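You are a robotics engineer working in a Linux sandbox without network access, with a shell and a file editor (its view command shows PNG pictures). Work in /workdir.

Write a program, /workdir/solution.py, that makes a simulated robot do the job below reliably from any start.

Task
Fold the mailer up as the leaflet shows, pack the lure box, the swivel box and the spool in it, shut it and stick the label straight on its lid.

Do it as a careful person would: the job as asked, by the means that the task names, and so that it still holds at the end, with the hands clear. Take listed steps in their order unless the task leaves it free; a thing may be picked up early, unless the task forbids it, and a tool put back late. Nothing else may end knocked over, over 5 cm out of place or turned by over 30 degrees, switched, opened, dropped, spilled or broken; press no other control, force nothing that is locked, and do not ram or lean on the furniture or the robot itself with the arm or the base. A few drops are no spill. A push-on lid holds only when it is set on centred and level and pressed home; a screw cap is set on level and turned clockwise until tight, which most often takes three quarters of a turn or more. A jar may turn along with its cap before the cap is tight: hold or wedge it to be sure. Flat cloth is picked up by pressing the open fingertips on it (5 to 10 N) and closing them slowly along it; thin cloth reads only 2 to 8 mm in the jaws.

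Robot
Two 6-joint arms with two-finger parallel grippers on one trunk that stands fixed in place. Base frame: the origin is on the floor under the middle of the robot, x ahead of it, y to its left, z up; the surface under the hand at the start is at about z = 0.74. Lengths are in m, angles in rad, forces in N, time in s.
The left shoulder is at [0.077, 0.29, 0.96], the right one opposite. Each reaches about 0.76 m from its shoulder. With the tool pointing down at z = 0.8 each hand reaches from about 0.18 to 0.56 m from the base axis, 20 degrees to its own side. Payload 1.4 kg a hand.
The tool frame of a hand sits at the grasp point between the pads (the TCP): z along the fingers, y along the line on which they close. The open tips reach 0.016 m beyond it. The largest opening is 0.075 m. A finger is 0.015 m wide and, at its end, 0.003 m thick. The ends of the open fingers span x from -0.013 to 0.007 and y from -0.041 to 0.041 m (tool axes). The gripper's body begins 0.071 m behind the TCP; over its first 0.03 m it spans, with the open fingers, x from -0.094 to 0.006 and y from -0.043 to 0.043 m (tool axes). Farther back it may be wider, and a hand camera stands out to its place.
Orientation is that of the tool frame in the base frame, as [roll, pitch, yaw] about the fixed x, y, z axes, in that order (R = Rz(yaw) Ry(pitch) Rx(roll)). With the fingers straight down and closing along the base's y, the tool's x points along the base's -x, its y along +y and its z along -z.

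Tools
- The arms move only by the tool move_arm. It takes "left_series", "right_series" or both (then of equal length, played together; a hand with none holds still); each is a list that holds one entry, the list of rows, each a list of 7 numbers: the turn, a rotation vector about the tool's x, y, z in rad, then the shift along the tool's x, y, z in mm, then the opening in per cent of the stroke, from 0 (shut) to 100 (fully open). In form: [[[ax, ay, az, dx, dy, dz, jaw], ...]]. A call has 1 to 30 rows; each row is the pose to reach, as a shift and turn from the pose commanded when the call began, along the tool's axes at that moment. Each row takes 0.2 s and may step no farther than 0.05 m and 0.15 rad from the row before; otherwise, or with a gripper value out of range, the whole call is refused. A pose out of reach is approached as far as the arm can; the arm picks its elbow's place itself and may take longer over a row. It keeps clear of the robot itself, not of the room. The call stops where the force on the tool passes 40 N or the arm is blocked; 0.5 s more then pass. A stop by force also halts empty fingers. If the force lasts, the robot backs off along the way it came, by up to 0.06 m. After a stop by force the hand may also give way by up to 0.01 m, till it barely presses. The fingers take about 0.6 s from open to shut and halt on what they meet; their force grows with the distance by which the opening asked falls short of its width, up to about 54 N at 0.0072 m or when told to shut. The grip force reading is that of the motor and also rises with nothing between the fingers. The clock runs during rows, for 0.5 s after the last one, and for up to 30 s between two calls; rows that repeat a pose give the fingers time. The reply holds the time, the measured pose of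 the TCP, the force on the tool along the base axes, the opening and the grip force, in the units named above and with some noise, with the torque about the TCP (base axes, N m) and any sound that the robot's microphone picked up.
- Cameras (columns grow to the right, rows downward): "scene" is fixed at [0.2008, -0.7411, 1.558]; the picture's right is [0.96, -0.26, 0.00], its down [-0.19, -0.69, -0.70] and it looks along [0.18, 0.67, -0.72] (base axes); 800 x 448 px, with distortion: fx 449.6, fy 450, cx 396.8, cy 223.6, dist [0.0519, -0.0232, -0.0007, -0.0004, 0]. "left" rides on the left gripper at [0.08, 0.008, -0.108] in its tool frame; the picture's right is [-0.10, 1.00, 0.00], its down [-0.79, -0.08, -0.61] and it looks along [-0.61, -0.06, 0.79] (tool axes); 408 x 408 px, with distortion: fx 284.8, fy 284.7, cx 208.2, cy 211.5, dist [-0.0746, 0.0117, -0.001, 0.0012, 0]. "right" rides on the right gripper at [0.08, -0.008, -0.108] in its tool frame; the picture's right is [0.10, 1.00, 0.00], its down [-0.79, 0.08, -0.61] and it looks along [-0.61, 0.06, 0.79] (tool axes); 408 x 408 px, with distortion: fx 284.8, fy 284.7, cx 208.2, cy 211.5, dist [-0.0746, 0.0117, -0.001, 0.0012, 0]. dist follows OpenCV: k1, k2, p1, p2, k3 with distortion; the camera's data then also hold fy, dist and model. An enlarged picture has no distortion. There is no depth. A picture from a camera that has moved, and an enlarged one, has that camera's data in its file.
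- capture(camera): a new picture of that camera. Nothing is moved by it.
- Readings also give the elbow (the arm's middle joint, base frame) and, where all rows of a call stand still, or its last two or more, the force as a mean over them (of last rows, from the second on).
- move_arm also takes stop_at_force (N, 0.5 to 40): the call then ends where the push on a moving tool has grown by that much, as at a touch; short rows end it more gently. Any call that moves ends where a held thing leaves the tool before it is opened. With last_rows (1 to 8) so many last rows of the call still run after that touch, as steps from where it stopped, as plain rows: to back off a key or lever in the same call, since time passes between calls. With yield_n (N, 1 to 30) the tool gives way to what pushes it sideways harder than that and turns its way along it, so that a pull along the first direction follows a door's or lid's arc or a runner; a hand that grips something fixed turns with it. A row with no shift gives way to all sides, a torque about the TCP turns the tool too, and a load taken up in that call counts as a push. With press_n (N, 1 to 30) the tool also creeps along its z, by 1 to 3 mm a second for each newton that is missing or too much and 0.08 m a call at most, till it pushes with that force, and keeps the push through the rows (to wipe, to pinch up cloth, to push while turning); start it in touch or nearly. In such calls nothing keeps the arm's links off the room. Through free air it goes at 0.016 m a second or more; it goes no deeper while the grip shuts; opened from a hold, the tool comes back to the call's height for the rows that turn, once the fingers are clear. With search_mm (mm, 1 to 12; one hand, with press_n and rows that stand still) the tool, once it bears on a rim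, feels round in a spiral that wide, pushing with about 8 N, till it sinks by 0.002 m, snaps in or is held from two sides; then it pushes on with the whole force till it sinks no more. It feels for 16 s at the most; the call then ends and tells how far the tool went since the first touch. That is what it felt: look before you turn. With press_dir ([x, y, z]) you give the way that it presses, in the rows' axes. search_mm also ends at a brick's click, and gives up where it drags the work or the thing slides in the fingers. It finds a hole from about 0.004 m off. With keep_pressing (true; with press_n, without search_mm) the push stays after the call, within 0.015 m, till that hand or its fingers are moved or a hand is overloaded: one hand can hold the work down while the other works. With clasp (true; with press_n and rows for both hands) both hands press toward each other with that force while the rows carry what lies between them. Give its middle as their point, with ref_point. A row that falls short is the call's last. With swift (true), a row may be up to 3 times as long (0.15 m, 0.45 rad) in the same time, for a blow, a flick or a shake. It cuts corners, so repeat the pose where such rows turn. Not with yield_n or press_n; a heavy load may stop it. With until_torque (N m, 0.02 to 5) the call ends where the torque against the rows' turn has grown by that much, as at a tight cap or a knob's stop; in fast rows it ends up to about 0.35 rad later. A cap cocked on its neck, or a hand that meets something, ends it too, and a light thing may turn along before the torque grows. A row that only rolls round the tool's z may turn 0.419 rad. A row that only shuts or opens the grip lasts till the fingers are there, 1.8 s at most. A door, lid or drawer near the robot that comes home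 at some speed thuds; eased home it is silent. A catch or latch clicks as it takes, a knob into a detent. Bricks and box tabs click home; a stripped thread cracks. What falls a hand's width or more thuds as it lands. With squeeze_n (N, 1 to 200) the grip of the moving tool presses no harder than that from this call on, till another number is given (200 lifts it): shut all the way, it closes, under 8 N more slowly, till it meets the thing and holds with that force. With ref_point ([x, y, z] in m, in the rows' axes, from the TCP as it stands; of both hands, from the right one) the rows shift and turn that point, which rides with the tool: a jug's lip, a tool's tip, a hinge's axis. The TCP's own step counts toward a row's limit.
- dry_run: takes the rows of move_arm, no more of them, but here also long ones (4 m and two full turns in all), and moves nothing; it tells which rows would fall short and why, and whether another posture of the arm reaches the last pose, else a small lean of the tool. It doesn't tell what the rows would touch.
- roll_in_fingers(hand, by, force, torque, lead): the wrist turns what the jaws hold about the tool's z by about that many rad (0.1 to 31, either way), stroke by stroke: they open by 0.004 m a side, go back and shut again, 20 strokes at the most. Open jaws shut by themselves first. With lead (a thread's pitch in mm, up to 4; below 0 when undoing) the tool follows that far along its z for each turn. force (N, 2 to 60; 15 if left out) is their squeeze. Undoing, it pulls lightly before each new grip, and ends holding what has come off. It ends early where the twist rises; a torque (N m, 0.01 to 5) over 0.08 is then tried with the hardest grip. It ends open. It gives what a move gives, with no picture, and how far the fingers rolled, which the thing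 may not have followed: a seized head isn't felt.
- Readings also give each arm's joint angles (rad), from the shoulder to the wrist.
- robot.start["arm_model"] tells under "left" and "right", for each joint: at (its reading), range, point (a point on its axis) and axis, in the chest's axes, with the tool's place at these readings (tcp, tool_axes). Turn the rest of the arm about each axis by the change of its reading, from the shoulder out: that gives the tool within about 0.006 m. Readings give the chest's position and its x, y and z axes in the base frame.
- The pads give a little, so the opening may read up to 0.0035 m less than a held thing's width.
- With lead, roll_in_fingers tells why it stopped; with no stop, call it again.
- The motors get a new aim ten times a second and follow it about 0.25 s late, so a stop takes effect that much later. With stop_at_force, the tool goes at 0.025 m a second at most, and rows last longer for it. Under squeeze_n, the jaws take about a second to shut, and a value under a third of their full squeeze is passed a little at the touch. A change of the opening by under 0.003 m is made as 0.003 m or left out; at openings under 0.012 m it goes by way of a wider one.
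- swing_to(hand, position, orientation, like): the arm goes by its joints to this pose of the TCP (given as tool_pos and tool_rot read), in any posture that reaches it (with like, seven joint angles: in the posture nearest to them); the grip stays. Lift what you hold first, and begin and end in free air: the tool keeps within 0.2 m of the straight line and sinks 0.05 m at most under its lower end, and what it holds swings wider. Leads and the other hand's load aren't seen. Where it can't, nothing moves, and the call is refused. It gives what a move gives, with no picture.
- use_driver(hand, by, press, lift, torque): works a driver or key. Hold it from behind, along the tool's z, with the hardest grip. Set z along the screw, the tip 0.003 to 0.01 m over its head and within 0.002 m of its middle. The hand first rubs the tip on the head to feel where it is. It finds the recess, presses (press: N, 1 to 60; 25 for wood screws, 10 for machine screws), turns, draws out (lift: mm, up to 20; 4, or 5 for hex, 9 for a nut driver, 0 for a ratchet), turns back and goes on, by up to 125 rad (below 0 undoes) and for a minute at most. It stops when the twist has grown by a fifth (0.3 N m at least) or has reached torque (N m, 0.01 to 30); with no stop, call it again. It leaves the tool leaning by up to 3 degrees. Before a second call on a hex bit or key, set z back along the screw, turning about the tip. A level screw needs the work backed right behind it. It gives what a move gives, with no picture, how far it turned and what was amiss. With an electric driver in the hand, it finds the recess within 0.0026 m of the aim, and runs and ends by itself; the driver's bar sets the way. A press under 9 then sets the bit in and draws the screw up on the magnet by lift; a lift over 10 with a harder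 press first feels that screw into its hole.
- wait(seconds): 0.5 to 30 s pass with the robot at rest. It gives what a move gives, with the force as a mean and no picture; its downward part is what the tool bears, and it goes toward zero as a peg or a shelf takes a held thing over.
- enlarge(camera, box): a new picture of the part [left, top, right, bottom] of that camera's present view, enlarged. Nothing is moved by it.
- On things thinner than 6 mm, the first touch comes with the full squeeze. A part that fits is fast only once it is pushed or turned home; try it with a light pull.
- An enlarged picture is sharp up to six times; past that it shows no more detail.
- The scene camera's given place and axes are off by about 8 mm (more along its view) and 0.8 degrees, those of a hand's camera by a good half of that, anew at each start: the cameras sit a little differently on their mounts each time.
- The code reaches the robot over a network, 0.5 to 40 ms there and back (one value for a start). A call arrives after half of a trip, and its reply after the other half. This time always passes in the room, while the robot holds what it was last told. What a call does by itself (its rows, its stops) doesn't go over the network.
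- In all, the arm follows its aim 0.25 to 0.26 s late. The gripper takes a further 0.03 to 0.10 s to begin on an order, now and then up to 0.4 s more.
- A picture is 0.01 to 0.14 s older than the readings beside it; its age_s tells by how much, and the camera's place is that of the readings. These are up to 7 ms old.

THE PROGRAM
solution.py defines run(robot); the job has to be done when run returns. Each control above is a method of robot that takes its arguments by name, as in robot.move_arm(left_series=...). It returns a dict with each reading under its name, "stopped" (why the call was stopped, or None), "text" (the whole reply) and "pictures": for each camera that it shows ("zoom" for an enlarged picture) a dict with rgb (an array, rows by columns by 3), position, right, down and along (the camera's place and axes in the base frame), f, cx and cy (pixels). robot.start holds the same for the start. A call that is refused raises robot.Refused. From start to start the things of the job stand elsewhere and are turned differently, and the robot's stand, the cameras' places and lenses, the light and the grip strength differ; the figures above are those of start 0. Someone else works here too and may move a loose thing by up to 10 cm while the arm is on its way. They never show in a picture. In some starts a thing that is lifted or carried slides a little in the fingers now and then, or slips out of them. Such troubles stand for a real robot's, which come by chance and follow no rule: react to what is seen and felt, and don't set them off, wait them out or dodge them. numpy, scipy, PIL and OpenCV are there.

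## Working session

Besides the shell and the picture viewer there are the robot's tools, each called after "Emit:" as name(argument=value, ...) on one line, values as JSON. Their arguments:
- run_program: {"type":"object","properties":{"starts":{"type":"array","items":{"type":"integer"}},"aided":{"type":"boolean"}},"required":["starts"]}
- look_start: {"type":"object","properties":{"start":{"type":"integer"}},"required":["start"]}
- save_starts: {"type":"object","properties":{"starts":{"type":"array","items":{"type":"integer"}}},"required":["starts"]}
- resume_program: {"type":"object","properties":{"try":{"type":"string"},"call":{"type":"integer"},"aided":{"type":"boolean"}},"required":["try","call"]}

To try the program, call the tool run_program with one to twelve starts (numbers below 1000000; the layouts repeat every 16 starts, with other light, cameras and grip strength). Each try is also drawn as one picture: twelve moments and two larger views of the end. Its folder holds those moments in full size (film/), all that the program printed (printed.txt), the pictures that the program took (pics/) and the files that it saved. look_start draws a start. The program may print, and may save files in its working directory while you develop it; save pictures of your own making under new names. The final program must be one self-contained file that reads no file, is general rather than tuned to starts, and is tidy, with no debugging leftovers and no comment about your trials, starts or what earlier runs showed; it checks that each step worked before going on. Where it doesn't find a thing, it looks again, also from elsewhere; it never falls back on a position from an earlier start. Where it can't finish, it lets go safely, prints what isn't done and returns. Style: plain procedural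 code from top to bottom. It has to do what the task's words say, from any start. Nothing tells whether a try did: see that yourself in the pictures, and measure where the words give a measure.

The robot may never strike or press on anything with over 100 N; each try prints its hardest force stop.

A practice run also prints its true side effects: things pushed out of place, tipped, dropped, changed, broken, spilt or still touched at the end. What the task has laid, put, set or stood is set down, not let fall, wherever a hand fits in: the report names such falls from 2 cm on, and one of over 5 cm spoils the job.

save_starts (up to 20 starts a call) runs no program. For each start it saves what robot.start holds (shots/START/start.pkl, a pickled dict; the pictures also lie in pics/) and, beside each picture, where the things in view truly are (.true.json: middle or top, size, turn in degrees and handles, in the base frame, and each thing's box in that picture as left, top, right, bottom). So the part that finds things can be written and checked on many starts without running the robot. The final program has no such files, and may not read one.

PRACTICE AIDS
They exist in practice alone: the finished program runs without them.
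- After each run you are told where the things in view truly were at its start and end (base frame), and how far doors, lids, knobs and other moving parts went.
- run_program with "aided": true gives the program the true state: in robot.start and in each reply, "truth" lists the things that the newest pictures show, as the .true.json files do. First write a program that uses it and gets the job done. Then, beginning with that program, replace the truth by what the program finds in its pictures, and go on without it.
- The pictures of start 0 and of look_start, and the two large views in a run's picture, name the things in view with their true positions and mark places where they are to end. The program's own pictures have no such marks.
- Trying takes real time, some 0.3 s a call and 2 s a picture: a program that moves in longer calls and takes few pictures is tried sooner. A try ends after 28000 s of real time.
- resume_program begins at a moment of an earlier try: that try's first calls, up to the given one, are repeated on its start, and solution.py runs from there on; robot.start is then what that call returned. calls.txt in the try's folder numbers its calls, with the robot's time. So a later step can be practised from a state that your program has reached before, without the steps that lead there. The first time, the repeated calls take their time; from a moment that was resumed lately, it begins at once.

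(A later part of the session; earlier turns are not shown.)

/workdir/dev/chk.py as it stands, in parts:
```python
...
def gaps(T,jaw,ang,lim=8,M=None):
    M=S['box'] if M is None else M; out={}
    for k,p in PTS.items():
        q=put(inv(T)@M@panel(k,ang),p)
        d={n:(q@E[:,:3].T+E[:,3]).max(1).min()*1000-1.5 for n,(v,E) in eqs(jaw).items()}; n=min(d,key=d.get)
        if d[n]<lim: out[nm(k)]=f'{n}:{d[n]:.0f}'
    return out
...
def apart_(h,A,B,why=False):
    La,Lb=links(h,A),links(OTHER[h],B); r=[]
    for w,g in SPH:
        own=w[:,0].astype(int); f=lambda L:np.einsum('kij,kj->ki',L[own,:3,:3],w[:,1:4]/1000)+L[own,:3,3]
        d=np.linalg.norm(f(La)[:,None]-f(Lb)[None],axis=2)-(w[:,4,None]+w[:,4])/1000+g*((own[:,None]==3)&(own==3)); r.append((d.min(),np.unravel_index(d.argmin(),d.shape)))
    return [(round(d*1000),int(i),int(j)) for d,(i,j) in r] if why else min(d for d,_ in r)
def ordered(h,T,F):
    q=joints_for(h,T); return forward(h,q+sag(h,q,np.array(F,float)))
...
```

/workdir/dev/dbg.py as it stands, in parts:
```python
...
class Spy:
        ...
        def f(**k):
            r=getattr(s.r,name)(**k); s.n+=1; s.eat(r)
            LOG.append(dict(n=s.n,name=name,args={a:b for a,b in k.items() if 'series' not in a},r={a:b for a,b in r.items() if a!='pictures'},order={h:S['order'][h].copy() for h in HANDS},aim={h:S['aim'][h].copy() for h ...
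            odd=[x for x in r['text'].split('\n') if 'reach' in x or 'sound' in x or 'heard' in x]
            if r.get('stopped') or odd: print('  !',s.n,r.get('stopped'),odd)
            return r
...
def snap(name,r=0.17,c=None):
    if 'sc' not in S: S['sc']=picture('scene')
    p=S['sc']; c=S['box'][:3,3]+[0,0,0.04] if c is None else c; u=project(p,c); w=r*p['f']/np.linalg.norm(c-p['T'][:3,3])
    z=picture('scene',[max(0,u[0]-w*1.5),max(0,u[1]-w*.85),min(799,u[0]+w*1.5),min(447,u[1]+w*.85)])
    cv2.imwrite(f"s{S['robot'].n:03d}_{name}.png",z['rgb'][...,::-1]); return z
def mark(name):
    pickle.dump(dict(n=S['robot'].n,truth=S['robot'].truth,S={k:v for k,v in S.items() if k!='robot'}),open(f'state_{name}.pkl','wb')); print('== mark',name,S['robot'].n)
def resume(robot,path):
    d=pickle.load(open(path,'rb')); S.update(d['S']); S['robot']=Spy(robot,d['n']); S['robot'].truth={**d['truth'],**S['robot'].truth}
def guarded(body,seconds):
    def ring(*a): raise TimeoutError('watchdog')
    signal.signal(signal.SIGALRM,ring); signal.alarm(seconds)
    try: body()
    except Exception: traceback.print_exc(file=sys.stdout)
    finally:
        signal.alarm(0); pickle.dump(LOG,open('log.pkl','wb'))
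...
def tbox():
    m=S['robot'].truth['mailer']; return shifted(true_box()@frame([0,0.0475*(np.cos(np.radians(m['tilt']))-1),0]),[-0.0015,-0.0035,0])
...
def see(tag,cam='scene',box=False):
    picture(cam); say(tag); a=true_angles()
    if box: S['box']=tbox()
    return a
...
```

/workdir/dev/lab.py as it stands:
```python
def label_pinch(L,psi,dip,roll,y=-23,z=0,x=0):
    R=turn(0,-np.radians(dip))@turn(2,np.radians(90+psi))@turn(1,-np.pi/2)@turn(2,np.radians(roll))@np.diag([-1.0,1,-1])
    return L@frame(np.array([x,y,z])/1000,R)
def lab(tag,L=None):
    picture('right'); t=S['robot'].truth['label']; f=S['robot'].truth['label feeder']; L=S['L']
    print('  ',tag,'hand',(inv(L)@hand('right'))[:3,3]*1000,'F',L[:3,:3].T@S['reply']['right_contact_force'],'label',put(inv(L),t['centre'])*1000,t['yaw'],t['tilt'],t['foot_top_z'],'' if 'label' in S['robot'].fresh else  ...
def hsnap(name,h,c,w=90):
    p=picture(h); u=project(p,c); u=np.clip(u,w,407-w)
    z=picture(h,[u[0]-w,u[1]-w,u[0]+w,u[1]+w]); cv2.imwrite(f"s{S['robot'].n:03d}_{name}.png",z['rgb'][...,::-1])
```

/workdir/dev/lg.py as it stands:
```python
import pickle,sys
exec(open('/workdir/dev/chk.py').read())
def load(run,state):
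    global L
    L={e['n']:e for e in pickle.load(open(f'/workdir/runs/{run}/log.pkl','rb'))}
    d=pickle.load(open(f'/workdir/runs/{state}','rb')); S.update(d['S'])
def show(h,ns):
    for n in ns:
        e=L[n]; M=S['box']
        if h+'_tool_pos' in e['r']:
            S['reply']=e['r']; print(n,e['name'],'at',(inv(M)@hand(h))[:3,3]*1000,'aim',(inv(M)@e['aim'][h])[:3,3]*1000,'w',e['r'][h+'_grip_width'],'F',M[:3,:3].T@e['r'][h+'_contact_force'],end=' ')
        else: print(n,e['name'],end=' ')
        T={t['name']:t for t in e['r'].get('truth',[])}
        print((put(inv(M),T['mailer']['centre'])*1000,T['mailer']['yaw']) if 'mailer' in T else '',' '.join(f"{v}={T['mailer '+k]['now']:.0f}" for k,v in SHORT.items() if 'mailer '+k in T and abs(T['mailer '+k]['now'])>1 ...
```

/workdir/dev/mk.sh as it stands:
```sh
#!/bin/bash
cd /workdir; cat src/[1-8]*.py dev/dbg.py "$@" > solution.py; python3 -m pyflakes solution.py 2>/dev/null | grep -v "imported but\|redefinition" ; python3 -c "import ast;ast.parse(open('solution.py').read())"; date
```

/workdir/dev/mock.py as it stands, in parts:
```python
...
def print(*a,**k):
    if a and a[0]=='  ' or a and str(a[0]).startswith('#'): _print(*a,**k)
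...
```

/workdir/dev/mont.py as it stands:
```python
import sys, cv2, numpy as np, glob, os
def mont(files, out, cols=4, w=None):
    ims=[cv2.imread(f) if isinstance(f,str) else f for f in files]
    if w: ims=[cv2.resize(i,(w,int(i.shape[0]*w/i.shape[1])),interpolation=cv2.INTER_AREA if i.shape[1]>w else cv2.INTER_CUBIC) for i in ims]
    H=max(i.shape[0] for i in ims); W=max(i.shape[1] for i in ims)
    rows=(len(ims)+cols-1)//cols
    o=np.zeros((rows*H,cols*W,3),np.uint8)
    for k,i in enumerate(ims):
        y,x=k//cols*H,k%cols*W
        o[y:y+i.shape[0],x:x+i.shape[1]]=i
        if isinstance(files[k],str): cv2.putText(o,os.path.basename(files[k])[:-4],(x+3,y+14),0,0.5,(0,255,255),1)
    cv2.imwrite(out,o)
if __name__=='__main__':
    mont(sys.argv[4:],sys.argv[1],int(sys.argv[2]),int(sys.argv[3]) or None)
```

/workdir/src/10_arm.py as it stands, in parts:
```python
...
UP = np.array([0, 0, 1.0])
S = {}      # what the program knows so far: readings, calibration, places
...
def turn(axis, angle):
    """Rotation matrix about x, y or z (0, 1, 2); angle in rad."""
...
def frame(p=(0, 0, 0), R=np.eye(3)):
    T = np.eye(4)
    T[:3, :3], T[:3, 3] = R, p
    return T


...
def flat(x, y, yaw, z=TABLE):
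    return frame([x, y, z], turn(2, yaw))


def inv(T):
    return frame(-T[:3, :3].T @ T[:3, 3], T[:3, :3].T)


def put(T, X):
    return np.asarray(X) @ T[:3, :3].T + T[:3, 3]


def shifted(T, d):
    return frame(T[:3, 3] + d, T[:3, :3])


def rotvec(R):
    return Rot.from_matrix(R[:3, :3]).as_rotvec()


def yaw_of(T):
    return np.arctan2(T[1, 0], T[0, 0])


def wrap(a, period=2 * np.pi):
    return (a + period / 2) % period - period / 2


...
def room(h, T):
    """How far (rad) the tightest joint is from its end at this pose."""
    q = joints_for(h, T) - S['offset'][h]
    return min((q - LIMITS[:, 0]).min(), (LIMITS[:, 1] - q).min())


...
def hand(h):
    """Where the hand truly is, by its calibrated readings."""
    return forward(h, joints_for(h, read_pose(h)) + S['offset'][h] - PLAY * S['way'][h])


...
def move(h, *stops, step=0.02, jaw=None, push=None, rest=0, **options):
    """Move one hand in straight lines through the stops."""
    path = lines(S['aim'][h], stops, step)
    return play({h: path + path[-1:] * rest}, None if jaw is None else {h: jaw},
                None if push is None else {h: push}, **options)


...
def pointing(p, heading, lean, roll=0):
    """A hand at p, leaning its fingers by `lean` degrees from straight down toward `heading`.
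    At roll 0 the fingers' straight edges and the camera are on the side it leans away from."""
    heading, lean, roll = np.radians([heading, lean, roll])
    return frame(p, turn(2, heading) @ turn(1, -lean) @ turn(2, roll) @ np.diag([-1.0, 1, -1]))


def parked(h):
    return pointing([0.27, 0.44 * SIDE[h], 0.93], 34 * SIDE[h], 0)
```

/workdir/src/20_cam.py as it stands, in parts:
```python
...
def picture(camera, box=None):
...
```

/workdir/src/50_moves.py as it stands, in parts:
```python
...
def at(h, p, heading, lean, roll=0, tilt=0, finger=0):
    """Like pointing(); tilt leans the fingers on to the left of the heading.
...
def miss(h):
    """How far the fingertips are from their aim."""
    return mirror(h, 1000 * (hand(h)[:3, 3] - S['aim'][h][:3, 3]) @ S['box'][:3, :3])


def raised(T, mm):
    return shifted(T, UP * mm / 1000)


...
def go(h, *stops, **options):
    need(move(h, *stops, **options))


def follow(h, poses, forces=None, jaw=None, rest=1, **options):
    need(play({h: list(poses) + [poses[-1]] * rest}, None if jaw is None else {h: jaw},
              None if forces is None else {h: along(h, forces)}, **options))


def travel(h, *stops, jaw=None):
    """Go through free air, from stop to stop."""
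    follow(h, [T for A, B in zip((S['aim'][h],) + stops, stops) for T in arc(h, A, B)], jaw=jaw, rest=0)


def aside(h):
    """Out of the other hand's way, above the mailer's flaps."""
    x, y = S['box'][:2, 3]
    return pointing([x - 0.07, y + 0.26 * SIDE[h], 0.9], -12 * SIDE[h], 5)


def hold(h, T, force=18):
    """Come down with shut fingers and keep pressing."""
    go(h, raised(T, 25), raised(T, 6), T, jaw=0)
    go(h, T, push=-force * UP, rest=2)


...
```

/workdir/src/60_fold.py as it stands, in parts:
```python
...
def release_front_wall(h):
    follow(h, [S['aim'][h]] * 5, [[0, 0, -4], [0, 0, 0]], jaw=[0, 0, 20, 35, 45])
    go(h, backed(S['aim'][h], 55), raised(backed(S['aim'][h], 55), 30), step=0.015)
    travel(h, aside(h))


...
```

View /workdir/v/m.png

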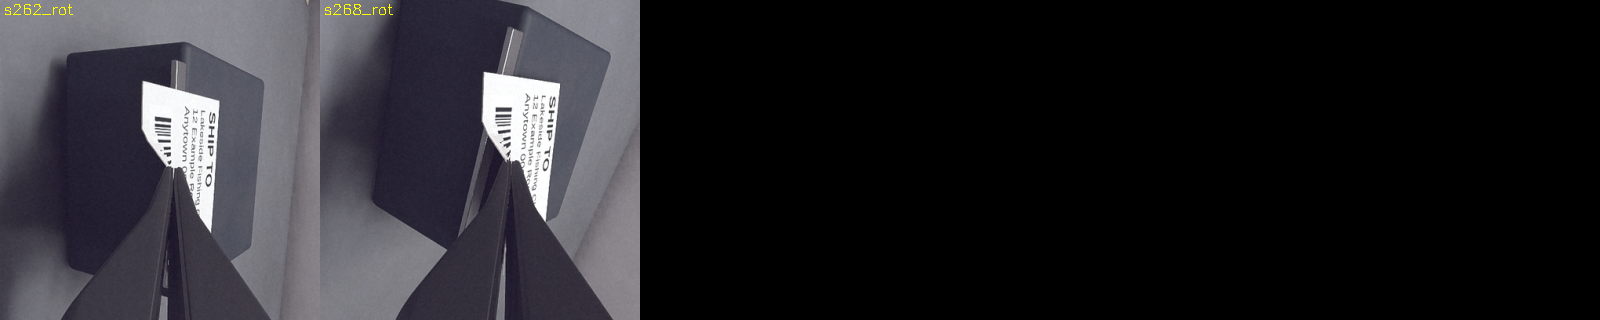

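```bash
cd /workdir; cat >> dev/lab.py <<'E'
def free(): 
    t=S['robot'].truth['label']; f=S['robot'].truth['label feeder']; return abs(np.linalg.norm(np.subtract(t['centre'],f['centre'])[:2])-0.0503)>0.003 or abs(t['tilt']-f['tilt'])>3 or t['foot_top_z'][0]>0.817 and f['tilt']==0
E
cat > dev/e31.py <<'E'
def run(robot):
    def body():
        resume(robot,'/workdir/runs/056_start0/state_pinched.pkl'); h='right'
        L=S['L']; R=L[:3,:3]; T=hand(h); T=frame(T[:3,3],S['aim'][h][:3,:3]); go(h,T)
        def rot(ax,a): return frame(T[:3,3],R@turn(ax,np.radians(a))@R.T@T[:3,:3])
        for a in (-3,-6,-8,-10,-12,-14,-17,-20,-24):
            move(h,rot(1,a),push=3*UP,rest=2); lab(f'rot {a}'); print('       ',R.T@S['reply']['right_wrist_torque']*100,np.degrees(rotvec(R.T@hand(h)[:3,:3]@T[:3,:3].T@R)))
            if free(): break
        hsnap('end',h,hand(h)[:3,3],120); mark('free')
        move(h,raised(T,35),push=np.zeros(3),rest=2); lab('up'); hsnap('up',h,hand(h)[:3,3],120); snap('up',0.06,hand(h)[:3,3])
    guarded(body,600)
E
dev/mk.sh dev/lab.py dev/e31.py
```

```text
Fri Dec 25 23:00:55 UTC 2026
```

Emit:
resume_program(try="056_start0", call=255, aided=true)

```text
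start 0: the program ran to its end; ended at 459 s after 16 calls; force stops 0; side effects: post label is still touched; picture: runs/058_start0/film.png
truly, at the start (base frame, m): mailer middle [0.403, -0.021, 0.741], turned -100.0 degrees; lure box middle [0.64, 0.154, 0.748], turned 14.0 degrees; mailer inside top [0.407, -0.022, 0.743], turned -100.0 degrees; swivel box middle [0.357, 0.381, 0.748], turned -87.0 degrees; spool middle [0.608, 0.283, 0.748], turned -90.0 degrees; label middle [0.443, -0.424, 0.815], turned -69.0 degrees; mailer left front ear middle [0.34, 0.102, 0.741], turned to -0.0 degrees (shut 90.0, open 0.0); mailer right front ear middle [0.303, -0.116, 0.741], turned to -0.0 degrees (shut 90.0, open 0.0); mailer front wall middle [0.32, -0.007, 0.741], turned to -0.0 degrees (shut 90.0, open 0.0); mailer left outer wall middle [0.425, 0.107, 0.741], turned to -0.0 degrees (shut 90.0, open 0.0); mailer left wall top middle [0.432, 0.147, 0.741], turned to 0.0 degrees (shut 90.0, open 0.0); mailer left inner wall middle [0.438, 0.185, 0.741], turned to 0.0 degrees (shut 90.0, open 0.0); mailer right outer wall middle [0.381, -0.149, 0.741], turned to -0.0 degrees (shut 90.0, open 0.0); mailer right wall top middle [0.374, -0.188, 0.741], turned to 0.0 degrees (shut 90.0, open 0.0); mailer right inner wall middle [0.368, -0.227, 0.741], turned to 0.0 degrees (shut 90.0, open 0.0); mailer left back ear middle [0.503, 0.074, 0.741], turned to 0.0 degrees (shut 90.0, open 0.0)
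truly, at the end (base frame, m): lure box middle [0.645, 0.169, 0.748], turned -1.0 degrees; swivel box middle [0.357, 0.381, 0.748], turned -87.0 degrees; spool middle [0.608, 0.283, 0.748], turned -90.0 degrees; label middle [0.446, -0.423, 0.853], turned -66.0 degrees; label feeder middle [0.49, -0.406, 0.777], turned -69.0 degrees; mailer left wall top middle [0.431, 0.084, 0.815], turned to 81.4 degrees (shut 90.0, open 0.0); mailer left outer wall middle [0.431, 0.087, 0.778], turned to 89.7 degrees (shut 90.0, open 0.0); mailer left inner wall middle [0.432, 0.08, 0.78], turned to 98.0 degrees (shut 90.0, open 0.0); mailer left lid wing middle [0.436, 0.074, 0.786], turned to 95.2 degrees (shut 90.0, open 0.0); mailer lid middle [0.444, -0.005, 0.812], turned to 91.5 degrees (shut 90.0, open 0.0); mailer front wall middle [0.396, -0.012, 0.778], turned to 89.3 degrees (shut 90.0, open 0.0); mailer back wall middle [0.49, 0.001, 0.778], turned to 91.0 degrees (shut 90.0, open 0.0); mailer right wall top middle [0.455, -0.095, 0.815], turned to 81.2 degrees (shut 90.0, open 0.0); mailer right outer wall middle [0.456, -0.098, 0.778], turned to 89.7 degrees (shut 90.0, open 0.0)
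truly, parts that move: mailer left front ear turns from 90 (shut) to 0 (open) degrees: -0 at the start, -0 to -0 on the way, -0 at the end; mailer right front ear turns from 90 (shut) to 0 (open) degrees: -0 at the start, -0 to -0 on the way, -0 at the end; mailer front wall turns from 90 (shut) to 0 (open) degrees: -0 at the start, -0 to 89.3 on the way, 89.3 at the end; mailer left outer wall turns from 90 (shut) to 0 (open) degrees: -0 at the start, -0 to 89.7 on the way, 89.7 at the end; mailer left wall top turns from 90 (shut) to 0 (open) degrees: 0 at the start, 0 to 81.4 on the way, 81.4 at the end; mailer left inner wall turns from 90 (shut) to 0 (open) degrees: 0 at the start, 0 to 98 on the way, 98 at the end; mailer right outer wall turns from 90 (shut) to 0 (open) degrees: -0 at the start, -0 to 89.7 on the way, 89.7 at the end; mailer right wall top turns from 90 (shut) to 0 (open) degrees: 0 at the start, 0 to 81.2 on the way, 81.2 at the end
   rot -3 hand [ -1.5 -20.5  10.8] F [ 2.6 -2.2 -5.6] label [ 1.1 17.4  7. ] -69.0 0 [0.815, 0.829]  feeder [  2.   67.3 -38. ] 0 0.0002
        [-0.1  5.4 -4. ] [ 0.2 -1.4 -0.7]
   rot -6 hand [ -1.3 -20.3   9.9] F [ 6.3  1.6 -5.2] label [ 1.1 17.4  7. ] -69.0 0 [0.815, 0.829]  feeder [  2.   67.3 -38. ] 0 0.0002
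        [ 0.4 51.3 -8. ] [-0.5 -3.4 -1.9]
   rot -8 hand [ -1. -20.  11.] F [ 3.6  0.7 -3.2] label [ 0.5 18.7  9. ] -68.0 2 [0.815, 0.832]  feeder [  2.   67.3 -38. ] 0 0.0002
        [1.  8.2 0. ] [-0.2 -5.2 -1.8]
   rot -10 hand [ -1.1 -17.   17.6] F [ 4.3 -0.  -2.9] label [ 0.3 20.9 15. ] -67.0 7 [0.818, 0.842]  feeder [  2.   67.3 -38. ] 0 0.0002
        [-1.9  6.1 -1. ] [ 1.3 -8.8 -0.9]
== mark free 266
   up hand [  2.1 -20.   40.8] F [-2.1  0.5  1. ] label [ 2.1 20.2 38. ] -66.0 4 [0.844, 0.862]  feeder [  2.   67.3 -38. ] 0 0.0002
```

```bash
cd /workdir; cat runs/058_start0/printed.txt | head -8; python3 dev/mont.py v/m.png 5 400 runs/058_start0/s*.png
```

```text
   rot -3 hand [ -1.5 -20.5  10.8] F [ 2.6 -2.2 -5.6] label [ 1.1 17.4  7. ] -69.0 0 [0.815, 0.829]  feeder [  2.   67.3 -38. ] 0 0.0002
        [-0.1  5.4 -4. ] [ 0.2 -1.4 -0.7]
   rot -6 hand [ -1.3 -20.3   9.9] F [ 6.3  1.6 -5.2] label [ 1.1 17.4  7. ] -69.0 0 [0.815, 0.829]  feeder [  2.   67.3 -38. ] 0 0.0002
        [ 0.4 51.3 -8. ] [-0.5 -3.4 -1.9]
   rot -8 hand [ -1. -20.  11.] F [ 3.6  0.7 -3.2] label [ 0.5 18.7  9. ] -68.0 2 [0.815, 0.832]  feeder [  2.   67.3 -38. ] 0 0.0002
        [1.  8.2 0. ] [-0.2 -5.2 -1.8]
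   rot -10 hand [ -1.1 -17.   17.6] F [ 4.3 -0.  -2.9] label [ 0.3 20.9 15. ] -67.0 7 [0.818, 0.842]  feeder [  2.   67.3 -38. ] 0 0.0002
        [-1.9  6.1 -1. ] [ 1.3 -8.8 -0.9]
```

View /workdir/v/m.png

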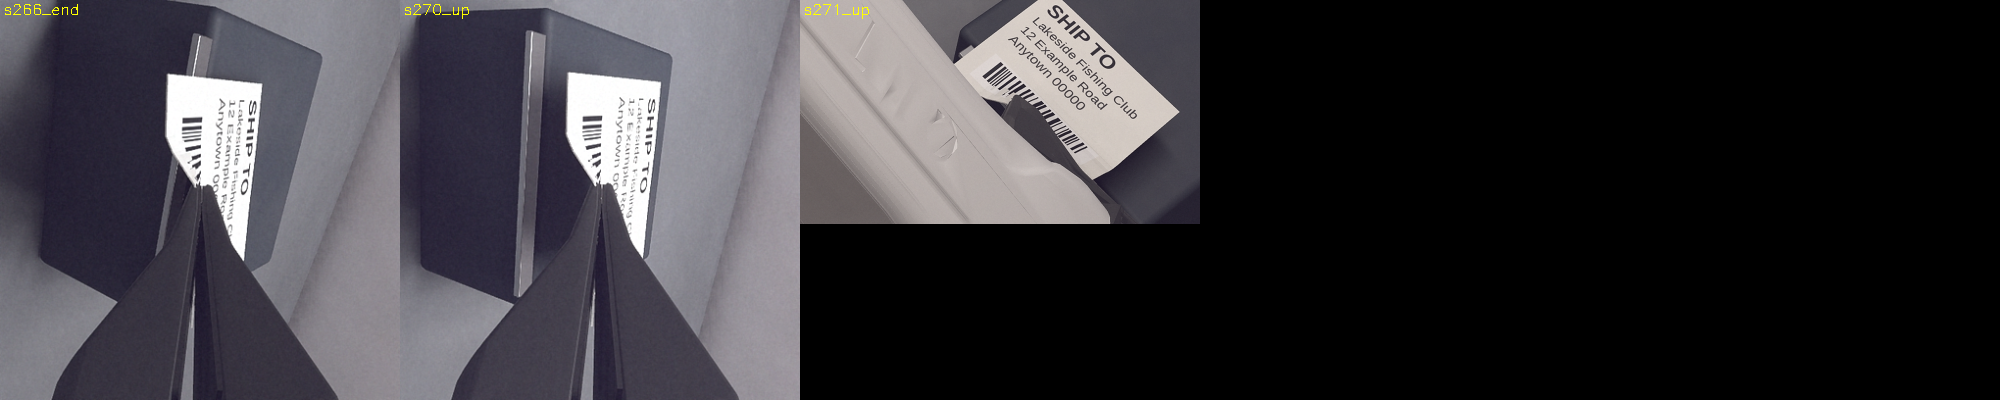

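```bash
cd /workdir
cat > /tmp/e.py <<'E'
exec(open('/workdir/dev/chk.py').read()); exec(open('/workdir/dev/lab.py').read())
out=[]
for p in ([10,14,77],[-5,14,77],[-40,10,77]):
 for hd in range(-60,100,15):
  for lean in (0,15,30,45,55):
    for roll in range(-120,121,30):
        r=99;a=99;d=99
        for x,y,yaw in ((0.44,0,-82),(0.44,0.02,-65)):
            S['box']=flat(x,y,np.radians(yaw)); G=S['box']@frame([0.019,0,0.0765]); O=label_pinch(G,22,35,-90,y=-21,z=6,x=5)
            T=at('left',[-p[0],p[1],p[2]],180-hd,lean,roll); r=min(r,np.degrees(room('left',T)))
            if r<8: break
            a=min(a,1000*apart_('left',ordered('left',T,[0,0,-10]),O))
        if r>=8: out.append((min(r,a),round(r),round(a),p,180-hd,lean,roll))
for p in ([10,14,77],[-5,14,77],[-40,10,77]):
    for o in sorted([o for o in out if o[3]==p],reverse=True)[:5]: print(o)
E
python3 /tmp/e.py
```

```text
(np.float64(47.346483328536685), 47, 48, [10, 14, 77], 135, 55, -30)
(np.float64(47.207551713675656), 54, 47, [10, 14, 77], 180, 45, 0)
(np.float64(46.47791464824428), 46, 51, [10, 14, 77], 195, 45, 0)
(np.float64(46.144554643011794), 46, 47, [10, 14, 77], 180, 45, 30)
(np.float64(46.13530590477528), 46, 52, [10, 14, 77], 180, 55, 30)
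(np.float64(52.76922430512235), 53, 58, [-5, 14, 77], 180, 45, 0)
(np.float64(52.20287473661737), 57, 52, [-5, 14, 77], 165, 45, 0)
(np.float64(51.726686075803), 54, 52, [-5, 14, 77], 165, 45, 30)
(np.float64(48.79817106667778), 54, 49, [-5, 14, 77], 180, 30, 0)
(np.float64(48.316977483734384), 54, 48, [-5, 14, 77], 135, 45, -30)
(np.float64(65.63450617664337), 66, 66, [-40, 10, 77], 150, 30, 0)
(np.float64(65.25727955839822), 69, 65, [-40, 10, 77], 120, 30, 0)
(np.float64(64.88707111022573), 67, 65, [-40, 10, 77], 135, 30, 0)
(np.float64(64.01208005180116), 64, 68, [-40, 10, 77], 165, 30, 0)
(np.float64(63.26550204044333), 65, 63, [-40, 10, 77], 150, 30, -30)
```

```bash
cd /workdir; cat > dev/e32.py <<'E'
def lab2(tag,cam='right'):
    picture(cam); t=S['robot'].truth['label']; m=S['robot'].truth['mailer lid']; L=S['G']
    print('  ',tag,'hand',(inv(L)@hand('right'))[:3,3]*1000,'label',put(inv(L),t['centre'])*1000,t['yaw'],t['tilt'],t['foot_top_z'],'' if 'label' in S['robot'].fresh else 'old','lid',m['centre'],m['now'], S['reply']['right_grip_width'])
def run(robot):
    def body():
        resume(robot,'/workdir/runs/058_start0/state_free.pkl'); h='right'
        L=S['L']; A=(22,35,-90); P=lambda G,z=0,y=0: label_pinch(G,*A,y=-20+y,z=7+z)
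        G=S['G']=S['box']@frame([0.019,0.0,0.0745])
        go(h,P(L,60),push=np.zeros(3)); travel(h,P(G,60)); go(h,P(G,12),rest=1); lab2('over'); hsnap('over',h,G[:3,3],130)
        go(h,P(G,0),step=0.003,rest=1); lab2('down'); hsnap('down',h,G[:3,3],130); mark('down')
        T=at('left',[-15,12,75],175,40)
        travel('left',raised(T,50),jaw=0); hold('left',T,8); lab2('held'); print(miss('left')); hsnap('held',h,G[:3,3],130); mark('held')
        T=S['aim'][h]; up=T[:3,1]*np.sign(T[2,1])
        follow(h,[shifted(T,0.007*up)]*4,jaw=19); lab2('open'); hsnap('open',h,G[:3,3],130)
        for d in (6,12,20,35):
            move(h,shifted(T,0.007*up-G[:3,1]*d/1000),step=0.003,rest=1); lab2(f'back {d}')
            if d in (12,35): hsnap('back',h,G[:3,3],130)
        mark('out')
    guarded(body,600)
E
dev/mk.sh dev/lab.py dev/e32.py
```

```text
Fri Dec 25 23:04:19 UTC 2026
```

Emit:
resume_program(try="058_start0", call=266, aided=true)

```text
start 0: the program ran to its end; ended at 480 s after 32 calls; force stops 0; side effects: post label is still touched; picture: runs/059_start0/film.png
truly, at the start (base frame, m): mailer middle [0.403, -0.021, 0.741], turned -100.0 degrees; lure box middle [0.64, 0.154, 0.748], turned 14.0 degrees; mailer inside top [0.407, -0.022, 0.743], turned -100.0 degrees; swivel box middle [0.357, 0.381, 0.748], turned -87.0 degrees; spool middle [0.608, 0.283, 0.748], turned -90.0 degrees; label middle [0.443, -0.424, 0.815], turned -69.0 degrees; mailer left front ear middle [0.34, 0.102, 0.741], turned to -0.0 degrees (shut 90.0, open 0.0); mailer right front ear middle [0.303, -0.116, 0.741], turned to -0.0 degrees (shut 90.0, open 0.0); mailer front wall middle [0.32, -0.007, 0.741], turned to -0.0 degrees (shut 90.0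, open 0.0); mailer left outer wall middle [0.425, 0.107, 0.741], turned to -0.0 degrees (shut 90.0, open 0.0); mailer left wall top middle [0.432, 0.147, 0.741], turned to 0.0 degrees (shut 90.0, open 0.0); mailer left inner wall middle [0.438, 0.185, 0.741], turned to 0.0 degrees (shut 90.0, open 0.0); mailer right outer wall middle [0.381, -0.149, 0.741], turned to -0.0 degrees (shut 90.0, open 0.0); mailer right wall top middle [0.374, -0.188, 0.741], turned to 0.0 degrees (shut 90.0, open 0.0); mailer right inner wall middle [0.368, -0.227, 0.741], turned to 0.0 degrees (shut 90.0, open 0.0); mailer left back ear middle [0.503, 0.074, 0.741], turned to 0.0 degrees (shut 90.0, open 0.0)
truly, at the end (base frame, m): mailer middle [0.443, 0.007, 0.741], turned -79.0 degrees; lure box middle [0.645, 0.169, 0.748], turned -1.0 degrees; swivel box middle [0.357, 0.381, 0.748], turned -87.0 degrees; spool middle [0.608, 0.283, 0.748], turned -90.0 degrees; label middle [0.454, -0.027, 0.815], turned -79.0 degrees; mailer lid middle [0.443, 0.007, 0.812], turned to 91.5 degrees (shut 90.0, open 0.0); mailer back wall middle [0.489, 0.016, 0.778], turned to 91.1 degrees (shut 90.0, open 0.0); mailer front wall middle [0.396, -0.002, 0.778], turned to 89.3 degrees (shut 90.0, open 0.0); mailer tuck flap middle [0.399, -0.001, 0.777], turned to 88.1 degrees (shut 90.0, open 0.0); mailer right wall top middle [0.46, -0.082, 0.815], turned to 81.1 degrees (shut 90.0, open 0.0); mailer right inner wall middle [0.459, -0.078, 0.78], turned to 98.3 degrees (shut 90.0, open 0.0); mailer right front ear middle [0.433, -0.086, 0.777], turned to 89.4 degrees (shut 90.0, open 0.0); mailer right outer wall middle [0.46, -0.085, 0.778], turned to 89.7 degrees (shut 90.0, open 0.0);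 mailer left lid wing middle [0.432, 0.086, 0.786], turned to 95.0 degrees (shut 90.0, open 0.0); mailer left wall top middle [0.427, 0.096, 0.815], turned to 81.4 degrees (shut 90.0, open 0.0); mailer left inner wall middle [0.427, 0.092, 0.78], turned to 98.0 degrees (shut 90.0, open 0.0)
truly, parts that move: mailer left front ear turns from 90 (shut) to 0 (open) degrees: -0 at the start, -0 to -0 on the way, -0 at the end; mailer right front ear turns from 90 (shut) to 0 (open) degrees: -0 at the start, -0 to 89.4 on the way, 89.4 at the end; mailer front wall turns from 90 (shut) to 0 (open) degrees: -0 at the start, -0 to 89.3 on the way, 89.3 at the end; mailer left outer wall turns from 90 (shut) to 0 (open) degrees: -0 at the start, -0 to 89.7 on the way, 89.7 at the end; mailer left wall top turns from 90 (shut) to 0 (open) degrees: 0 at the start, 0 to 81.4 on the way, 81.4 at the end; mailer left inner wall turns from 90 (shut) to 0 (open) degrees: 0 at the start, 0 to 98 on the way, 98 at the end; mailer right outer wall turns from 90 (shut) to 0 (open) degrees: -0 at the start, -0 to 89.7 on the way, 89.7 at the end; mailer right wall top turns from 90 (shut) to 0 (open) degrees: 0 at the start, 0 to 81.2 on the way, 81.1 at the end
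   over hand [  1.  -23.1  16.5] label [ 0.2  3.9 10.5] -79.0 9 [0.816, 0.834]  lid [0.439, 0.008, 0.812] 91.5 0.0002
   down hand [ -0.1 -19.7  10.8] label [-0.2  8.   6.5] -79.0 4 [0.814, 0.828]  lid [0.442, 0.009, 0.812] 91.5 0.0002
== mark down 276
   held hand [  1.1 -17.9  10.4] label [1.1 9.8 5.5] -79.0 3 [0.813, 0.827]  lid [0.444, 0.008, 0.812] 91.5 0.0002
[ 0.8 -2.6  2.7]
== mark held 282
   open hand [  0.8 -14.5  15.5] label [1.1 9.8 5.5] -79.0 3 [0.813, 0.827]  lid [0.443, 0.007, 0.812] 91.5 0.0141
   back 6 hand [  0.1 -22.6  13.2] label [1.1 9.8 0.5] -79.0 3 [0.813, 0.817]  lid [0.443, 0.007, 0.812] 91.5 0.0141
   back 12 hand [  0.8 -27.7  14. ] label [1.1 9.8 0.5] -79.0 3 [0.813, 0.817]  lid [0.443, 0.007, 0.812] 91.5 0.0141
   back 20 hand [  1.2 -35.8  13.7] label [1.1 9.8 0.5] -79.0 3 [0.813, 0.817]  lid [0.443, 0.007, 0.812] 91.5 0.0141
   back 35 hand [  0.6 -50.9  13. ] label [1.1 9.8 0.5] -79.0 3 [0.813, 0.817]  lid [0.443, 0.007, 0.812] 91.5 0.0141
== mark out 298
```

```bash
cd /workdir; python3 dev/mont.py v/m.png 3 400 runs/059_start0/s*.png
```

```text
(no output)
```

View /workdir/v/m.png

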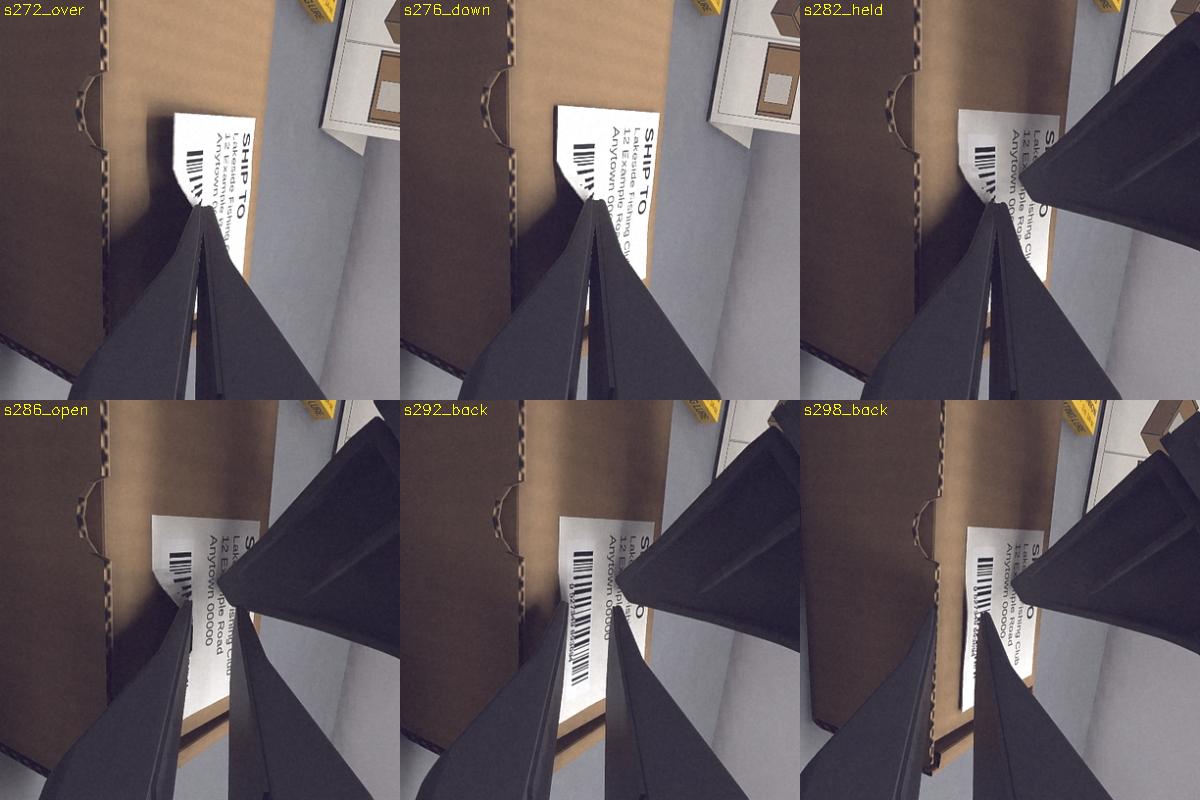

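```bash
cd /workdir; cat > /tmp/c.py <<'E'
exec(open('/workdir/dev/lg.py').read())
load('059_start0','059_start0/state_out.pkl')
S['box']=S['G']
for n in range(267,283):
    e=L[n]
    if e['name'] in('move_arm','swing_to'): 
        S['reply']=e['r']; T={t['name']:t for t in e['r'].get('truth',[])}
        print(n,(inv(S['G'])@hand('right'))[:3,3]*1000,(inv(S['G'])@e['aim']['right'])[:3,3]*1000,e['r']['time'],T['mailer lid']['centre'],[T['label'][k] for k in('centre','yaw','tilt','foot_top_z')] if 'label' in T else '')
E
python3 /tmp/c.py
```

```text
267 [405.1 -89.9  65.5] [399.  -92.8  67.5] 459.2 [0.444, -0.005, 0.812] [[0.448, -0.426, 0.877], -66.0, 4, [0.869, 0.886]]
268 [ -0.4 -24.5  62.8] [  0. -20.  67.] 463.7 [0.439, 0.008, 0.812] [[0.443, -0.025, 0.86], -77.0, 41, [0.837, 0.882]]
269 [  1.1 -23.6  15.1] [  0. -20.  19.] 465.0 [0.439, 0.008, 0.812] [[0.448, -0.027, 0.825], -79.0, 8, [0.816, 0.834]]
273 [  0.  -20.2   9.3] [  0. -20.   7.] 466.9 [0.442, 0.009, 0.812] [[0.452, -0.026, 0.821], -79.0, 4, [0.814, 0.828]]
277 [  0.3 -18.8  10. ] [  0. -20.   7.] 470.3 [0.443, 0.009, 0.815] [[0.454, -0.026, 0.822], -79.0, 4, [0.815, 0.829]]
278 [  1.5 -18.4   9.7] [  0. -20.   7.] 471.6 [0.445, 0.007, 0.814] [[0.455, -0.027, 0.821], -80.0, 3, [0.814, 0.828]]
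279 [  1.3 -18.5   8.8] [  0. -20.   7.] 472.7 [0.444, 0.008, 0.812] [[0.454, -0.027, 0.82], -79.0, 3, [0.813, 0.827]]
```

```bash
cd /workdir
python3 - <<'E'
import json,numpy as np,glob
for k in range(16):
    T={}
    for c in ('scene','right','left'):
        for t in json.load(open(f'/workdir/shots/{k}/pics/000_{c}.true.json'))['things']: T[t['name']]=t
    s=f'{k:2d} '
    for n in ('mailer','lure box','swivel box','spool','label feeder'):
        if n in T:
            x,y=T[n]['centre'][:2]; r=np.hypot(x-.06,y-.3); a=np.degrees(np.arctan2(y-.3,x-.06))
            s+=f"{n[:4]}({x:.2f},{y:5.2f},{T[n]['yaw']:4.0f})"+(f"r{r:.2f} " if n[0] in 's' or n=='lure box' else ' ')
            if n in('lure box','swivel box','spool') and k<16: s+='' if T[n]['size'] in ([0.095, 0.036, 0.017],[0.06, 0.042, 0.016],[0.054, 0.054, 0.017]) else str(T[n]['size'])
        else: s+=f'{n[:4]}(?) '
    print(s, [n for n in T if not n.startswith('mailer') and n not in('lure box','swivel box','spool','label feeder','label')])
E
ls runs | head -20; grep -l "" runs/00[2-9]*/calls.txt | head -20
```

```text
 0 mail(0.40,-0.02,-100) lure(0.64, 0.15,  14)r0.60 swiv(0.36, 0.38, -87)r0.31 spoo(0.61, 0.28, -90)r0.55 labe(?)  []
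 1 mail(0.48,-0.11,-173) lure(0.57, 0.21,  32)r0.52 swiv(0.40, 0.15,  34)r0.37 spoo(0.56, 0.09, -62)r0.55 labe(?)  []
 2 mail(0.47,-0.02, -80) lure(0.47, 0.39, -25)r0.42 swiv(0.70, 0.34, -46)r0.64 spoo(0.58, 0.27, 166)r0.52 labe(?)  []
 3 mail(0.52,-0.04, 140) lure(0.63, 0.27,-120)r0.57 swiv(0.54, 0.17, -83)r0.50 spoo(0.43, 0.29,  16)r0.37 labe(?)  []
 4 mail(0.40,-0.02, -53) lure(0.40, 0.32,  23)r0.34 swiv(0.53, 0.27,-169)r0.47 spoo(0.56, 0.47,-144)r0.52 labe(0.47,-0.37,-108)  []
 5 mail(0.43,-0.17, -49) lure(0.41, 0.13, -22)r0.39 swiv(0.60, 0.12,  15)r0.57 spoo(0.53, 0.29,  44)r0.47 labe(?)  []
 6 mail(0.45,-0.03,-126) lure(0.42, 0.30, 179)r0.36 swiv(0.42, 0.41,  74)r0.38 spoo(0.46, 0.22,  60)r0.41 labe(?)  []
 7 mail(0.54,-0.04,  93) lure(0.34, 0.26, 108)r0.28 swiv(0.43, 0.25,-110)r0.38 spoo(0.62, 0.32,  53)r0.56 labe(0.48,-0.41, -57)  []
 8 mail(0.43,-0.07, -96) lure(0.39, 0.35,  65)r0.33 swiv(0.44, 0.24, -84)r0.38 spoo(0.57, 0.20,  86)r0.52 labe(?)  []
 9 mail(0.45, 0.02, -62) lure(0.38, 0.31, -74)r0.32 swiv(0.68, 0.30,-179)r0.62 spoo(0.68, 0.45, 168)r0.63 labe(?)  []
10 mail(0.45,-0.13, -91) lure(0.39, 0.20, -32)r0.35 swiv(0.56, 0.13,-105)r0.53 spoo(0.64, 0.27,  64)r0.58 labe(?)  []
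11 mail(0.46,-0.08, 133) lure(0.46, 0.15,-136)r0.43 swiv(0.45, 0.37, 174)r0.39 spoo(0.69, 0.20, 169)r0.64 labe(?)  []
12 mail(0.42,-0.01,-121) lure(0.41, 0.34,  18)r0.36 swiv(0.52, 0.37,-161)r0.46 spoo(0.34, 0.22, 131)r0.29 labe(?)  []
13 mail(0.46, 0.06,-154) lure(0.36, 0.43, -47)r0.33 swiv(0.33, 0.22,-114)r0.28 spoo(0.62, 0.30,-128)r0.56 labe(?)  []
14 mail(0.41,-0.14, -86) lure(0.37, 0.18,  83)r0.33 swiv(0.44, 0.24, -79)r0.38 spoo(0.56, 0.11,  86)r0.54 labe(?)  []
15 mail(0.38,-0.06, -99) lure(0.56, 0.32, 125)r0.50 swiv(0.45, 0.32,  16)r0.39 spoo(0.54, 0.10, 102)r0.52 labe(?)  []
002_start9
003_start9
004_start9
005_start8
006_start14
007_start0
007_start15
007_start2
007_start8
008_start0
009_start2
009_start5
010_start0
011_start0
012_start0
013_start0
014_start0
015_start0
016_start0
017_start0
runs/002_start9/calls.txt
runs/003_start9/calls.txt
runs/004_start9/calls.txt
runs/005_start8/calls.txt
runs/006_start14/calls.txt
runs/007_start0/calls.txt
runs/007_start15/calls.txt
runs/007_start2/calls.txt
runs/008_start0/calls.txt
runs/009_start2/calls.txt
runs/009_start5/calls.txt
```

```bash
cd /workdir; cat > /tmp/f.py <<'E'
exec(open('/workdir/dev/chk.py').read())
ang={'front':90,'back':90,'lid':3}
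for s in (-1,1): ang.update({('front ear',s):90,('back ear',s):90,('outer',s):90,('top',s):85,('inner',s):95})
S['box']=flat(0.44,0.02,-np.pi/2)
def best(x,z,w,heading,leans,tilts,ys):
    out=[]
    for lean in leans:
      for tilt in tilts:
        for y in ys:
            T=at('left',[-x,y,z],heading,lean,0,tilt); g=gaps(T,w/0.75,ang,30); g.pop('floor',0)
            out.append((min(float(v.split(':')[1]) for v in g.values()),lean,tilt,y,round(np.degrees(room('left',T))),{k:v for k,v in g.items() if float(v.split(':')[1])<12}))
    for o in sorted(out,key=lambda o:-o[0])[:3]: print(x,z,w,o)
for z in (14,20):
    best(-37,z,50,90,range(28,46,3),[0],range(0,18,3)); best(27,z,62,90,range(28,46,3),[0],range(0,18,3))
best(0,32,44,180,(10,25,35),(-12,-8,-4,0,4,8,12),range(-9,10,3))
E
python3 /tmp/f.py
```

```text
-37 14 50 (1.0, 31, 0, 0, 68, {'front': 'F-1:2', 'lid': 'F+1:2', 'front_ear-1': 'F+1:4', 'outer-1': 'F+1:8', 'top-1': 'F+1:1', 'inner-1': 'F+1:1', 'wing-1': 'F+1:1'})
-37 14 50 (1.0, 34, 0, 3, 66, {'front': 'F-1:1', 'lid': 'F-1:4', 'front_ear-1': 'F+1:4', 'outer-1': 'F+1:8', 'top-1': 'F+1:1', 'inner-1': 'F+1:1', 'wing-1': 'F+1:4'})
-37 14 50 (1.0, 34, 0, 6, 66, {'front': 'F-1:3', 'lid': 'F+1:2', 'front_ear-1': 'F+1:4', 'outer-1': 'F+1:8', 'top-1': 'F+1:1', 'inner-1': 'F+1:1', 'wing-1': 'F+1:1'})
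27 14 62 (2.0, 31, 0, 0, 67, {'front': 'F-1:2', 'lid': 'F-1:2', 'front_ear+1': 'F-1:8', 'top+1': 'F-1:5', 'inner+1': 'F-1:5', 'wing+1': 'F-1:2'})
27 14 62 (2.0, 37, 0, 12, 63, {'front': 'body:3', 'lid': 'F-1:2', 'front_ear+1': 'F-1:8', 'top+1': 'F-1:5', 'inner+1': 'F-1:5', 'wing+1': 'F-1:2'})
27 14 62 (1.0, 34, 0, 3, 65, {'front': 'F-1:1', 'lid': 'F-1:4', 'front_ear+1': 'F-1:8', 'top+1': 'F-1:5', 'inner+1': 'F-1:5', 'wing+1': 'F-1:4'})
-37 20 50 (2.0, 34, 0, 3, 66, {'front': 'F-1:4', 'lid': 'F+1:4', 'front_ear-1': 'F+1:5', 'outer-1': 'F+1:8', 'top-1': 'F+1:2', 'inner-1': 'F+1:2', 'wing-1': 'F+1:4'})
-37 20 50 (1.0, 31, 0, 0, 68, {'front': 'F-1:5', 'lid': 'F+1:1', 'front_ear-1': 'F+1:6', 'outer-1': 'F+1:8', 'top-1': 'F+1:3', 'inner-1': 'F+1:3', 'wing-1': 'F+1:1'})
-37 20 50 (1.0, 34, 0, 0, 65, {'front': 'F-1:1', 'lid': 'F+1:7', 'front_ear-1': 'F+1:6', 'outer-1': 'F+1:8', 'top-1': 'F+1:2', 'inner-1': 'F+1:2', 'wing-1': 'F+1:7'})
27 20 62 (4.0, 34, 0, 3, 65, {'front': 'F-1:4', 'lid': 'F-1:4', 'front_ear+1': 'F-1:9', 'top+1': 'F-1:6', 'inner+1': 'F-1:6', 'wing+1': 'F-1:4'})
27 20 62 (4.0, 37, 0, 9, 63, {'front': 'F-1:5', 'lid': 'F-1:4', 'front_ear+1': 'F-1:8', 'top+1': 'F-1:5', 'inner+1': 'F-1:5', 'wing+1': 'F-1:4'})
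27 20 62 (4.0, 40, 0, 15, 61, {'front': 'body:4', 'lid': 'F-1:4', 'front_ear+1': 'F-1:8', 'top+1': 'F-1:5', 'inner+1': 'F-1:5', 'wing+1': 'F-1:4'})
0 32 44 (6.0, 10, -12, 9, 54, {'front': 'F-1:6', 'lid': 'F+1:7', 'wing+1': 'F+1:7'})
0 32 44 (6.0, 10, -8, 3, 49, {'front': 'F-1:6', 'lid': 'F+1:7', 'tuck': 'body:10', 'wing+1': 'F+1:7'})
0 32 44 (5.0, 10, -4, -3, 44, {'front': 'F-1:5', 'lid': 'F+1:8', 'tuck': 'body:8', 'wing+1': 'F+1:8'})
```

```bash
cd /workdir; cat > dev/e33.py <<'E'
def item(name):
    t=S['robot'].truth[name]; return flat(t['centre'][0]-0.0015,t['centre'][1]-0.0035,np.radians(t['yaw']))
def where(name):
    t=S['robot'].truth[name]; print('    ',name,put(inv(tbox()),np.array(t['centre'])-[.0015,.0035,0])*1000,t['yaw'],t['tilt'],'' if name in S['robot'].fresh else 'old')
def pack(name,width,goal,lean):
    h='left'; I=item(name); p=I[:3,3]+[0,0,0.007]; radial=np.degrees(np.arctan2(p[1]-0.3,p[0]-0.06))
    heading=radial if name=='spool' else radial+wrap(np.degrees(yaw_of(I))-radial,180)
    T=pointing(p,heading,lean); print(name,heading,np.degrees(room(h,T)))
    travel(h,raised(T,150),jaw=100); go(h,raised(T,30),rest=1); go(h,T,step=0.006,rest=1); print(miss(h))
    go(h,T,jaw=0,rest=4,squeeze_n=20); print('w',S['reply']['left_grip_width'])
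    go(h,raised(T,150)); travel(h,raised(goal,120)); go(h,raised(goal,75),rest=1); see('over',h); where(name); print(miss(h))
    go(h,goal,step=0.008,rest=1); see('in',h); where(name); print(miss(h)); snap('in',0.1)
    go(h,goal,jaw=(width+9)/0.75,rest=3); see('open',h); where(name)
    go(h,raised(goal,70),step=0.012); go(h,raised(goal,120),squeeze_n=200); see('out',h,box=True); where(name); cv2.imwrite(f"s{S['robot'].n}_out.png",picture(h)['rgb'][...,::-1])
def run(robot):
    def body():
        resume(robot,'/workdir/runs/049_start0/state_U.pkl')
        release_front_wall('left'); travel('right',parked('right')); see('free',box=True); mark('U2')
        S['robot'].truth.setdefault('swivel box',dict(centre=[0.357,0.381,0.748],yaw=-87))
        pack('swivel box',42,at('left',[33,4,20],90,34),34)
        pack('spool',54,at('left',[-28,4,20],90,34),34)
        pack('lure box',36,at('left',[0,3,34],180,25,0,-8),25)
        travel('left',aside('left')); see('packed',box=True); snap('packed',0.1); mark('K')
        for n in ('swivel box','spool','lure box'): where(n)
    guarded(body,600)
E
dev/mk.sh dev/e33.py
```

```text
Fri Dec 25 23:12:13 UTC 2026
```

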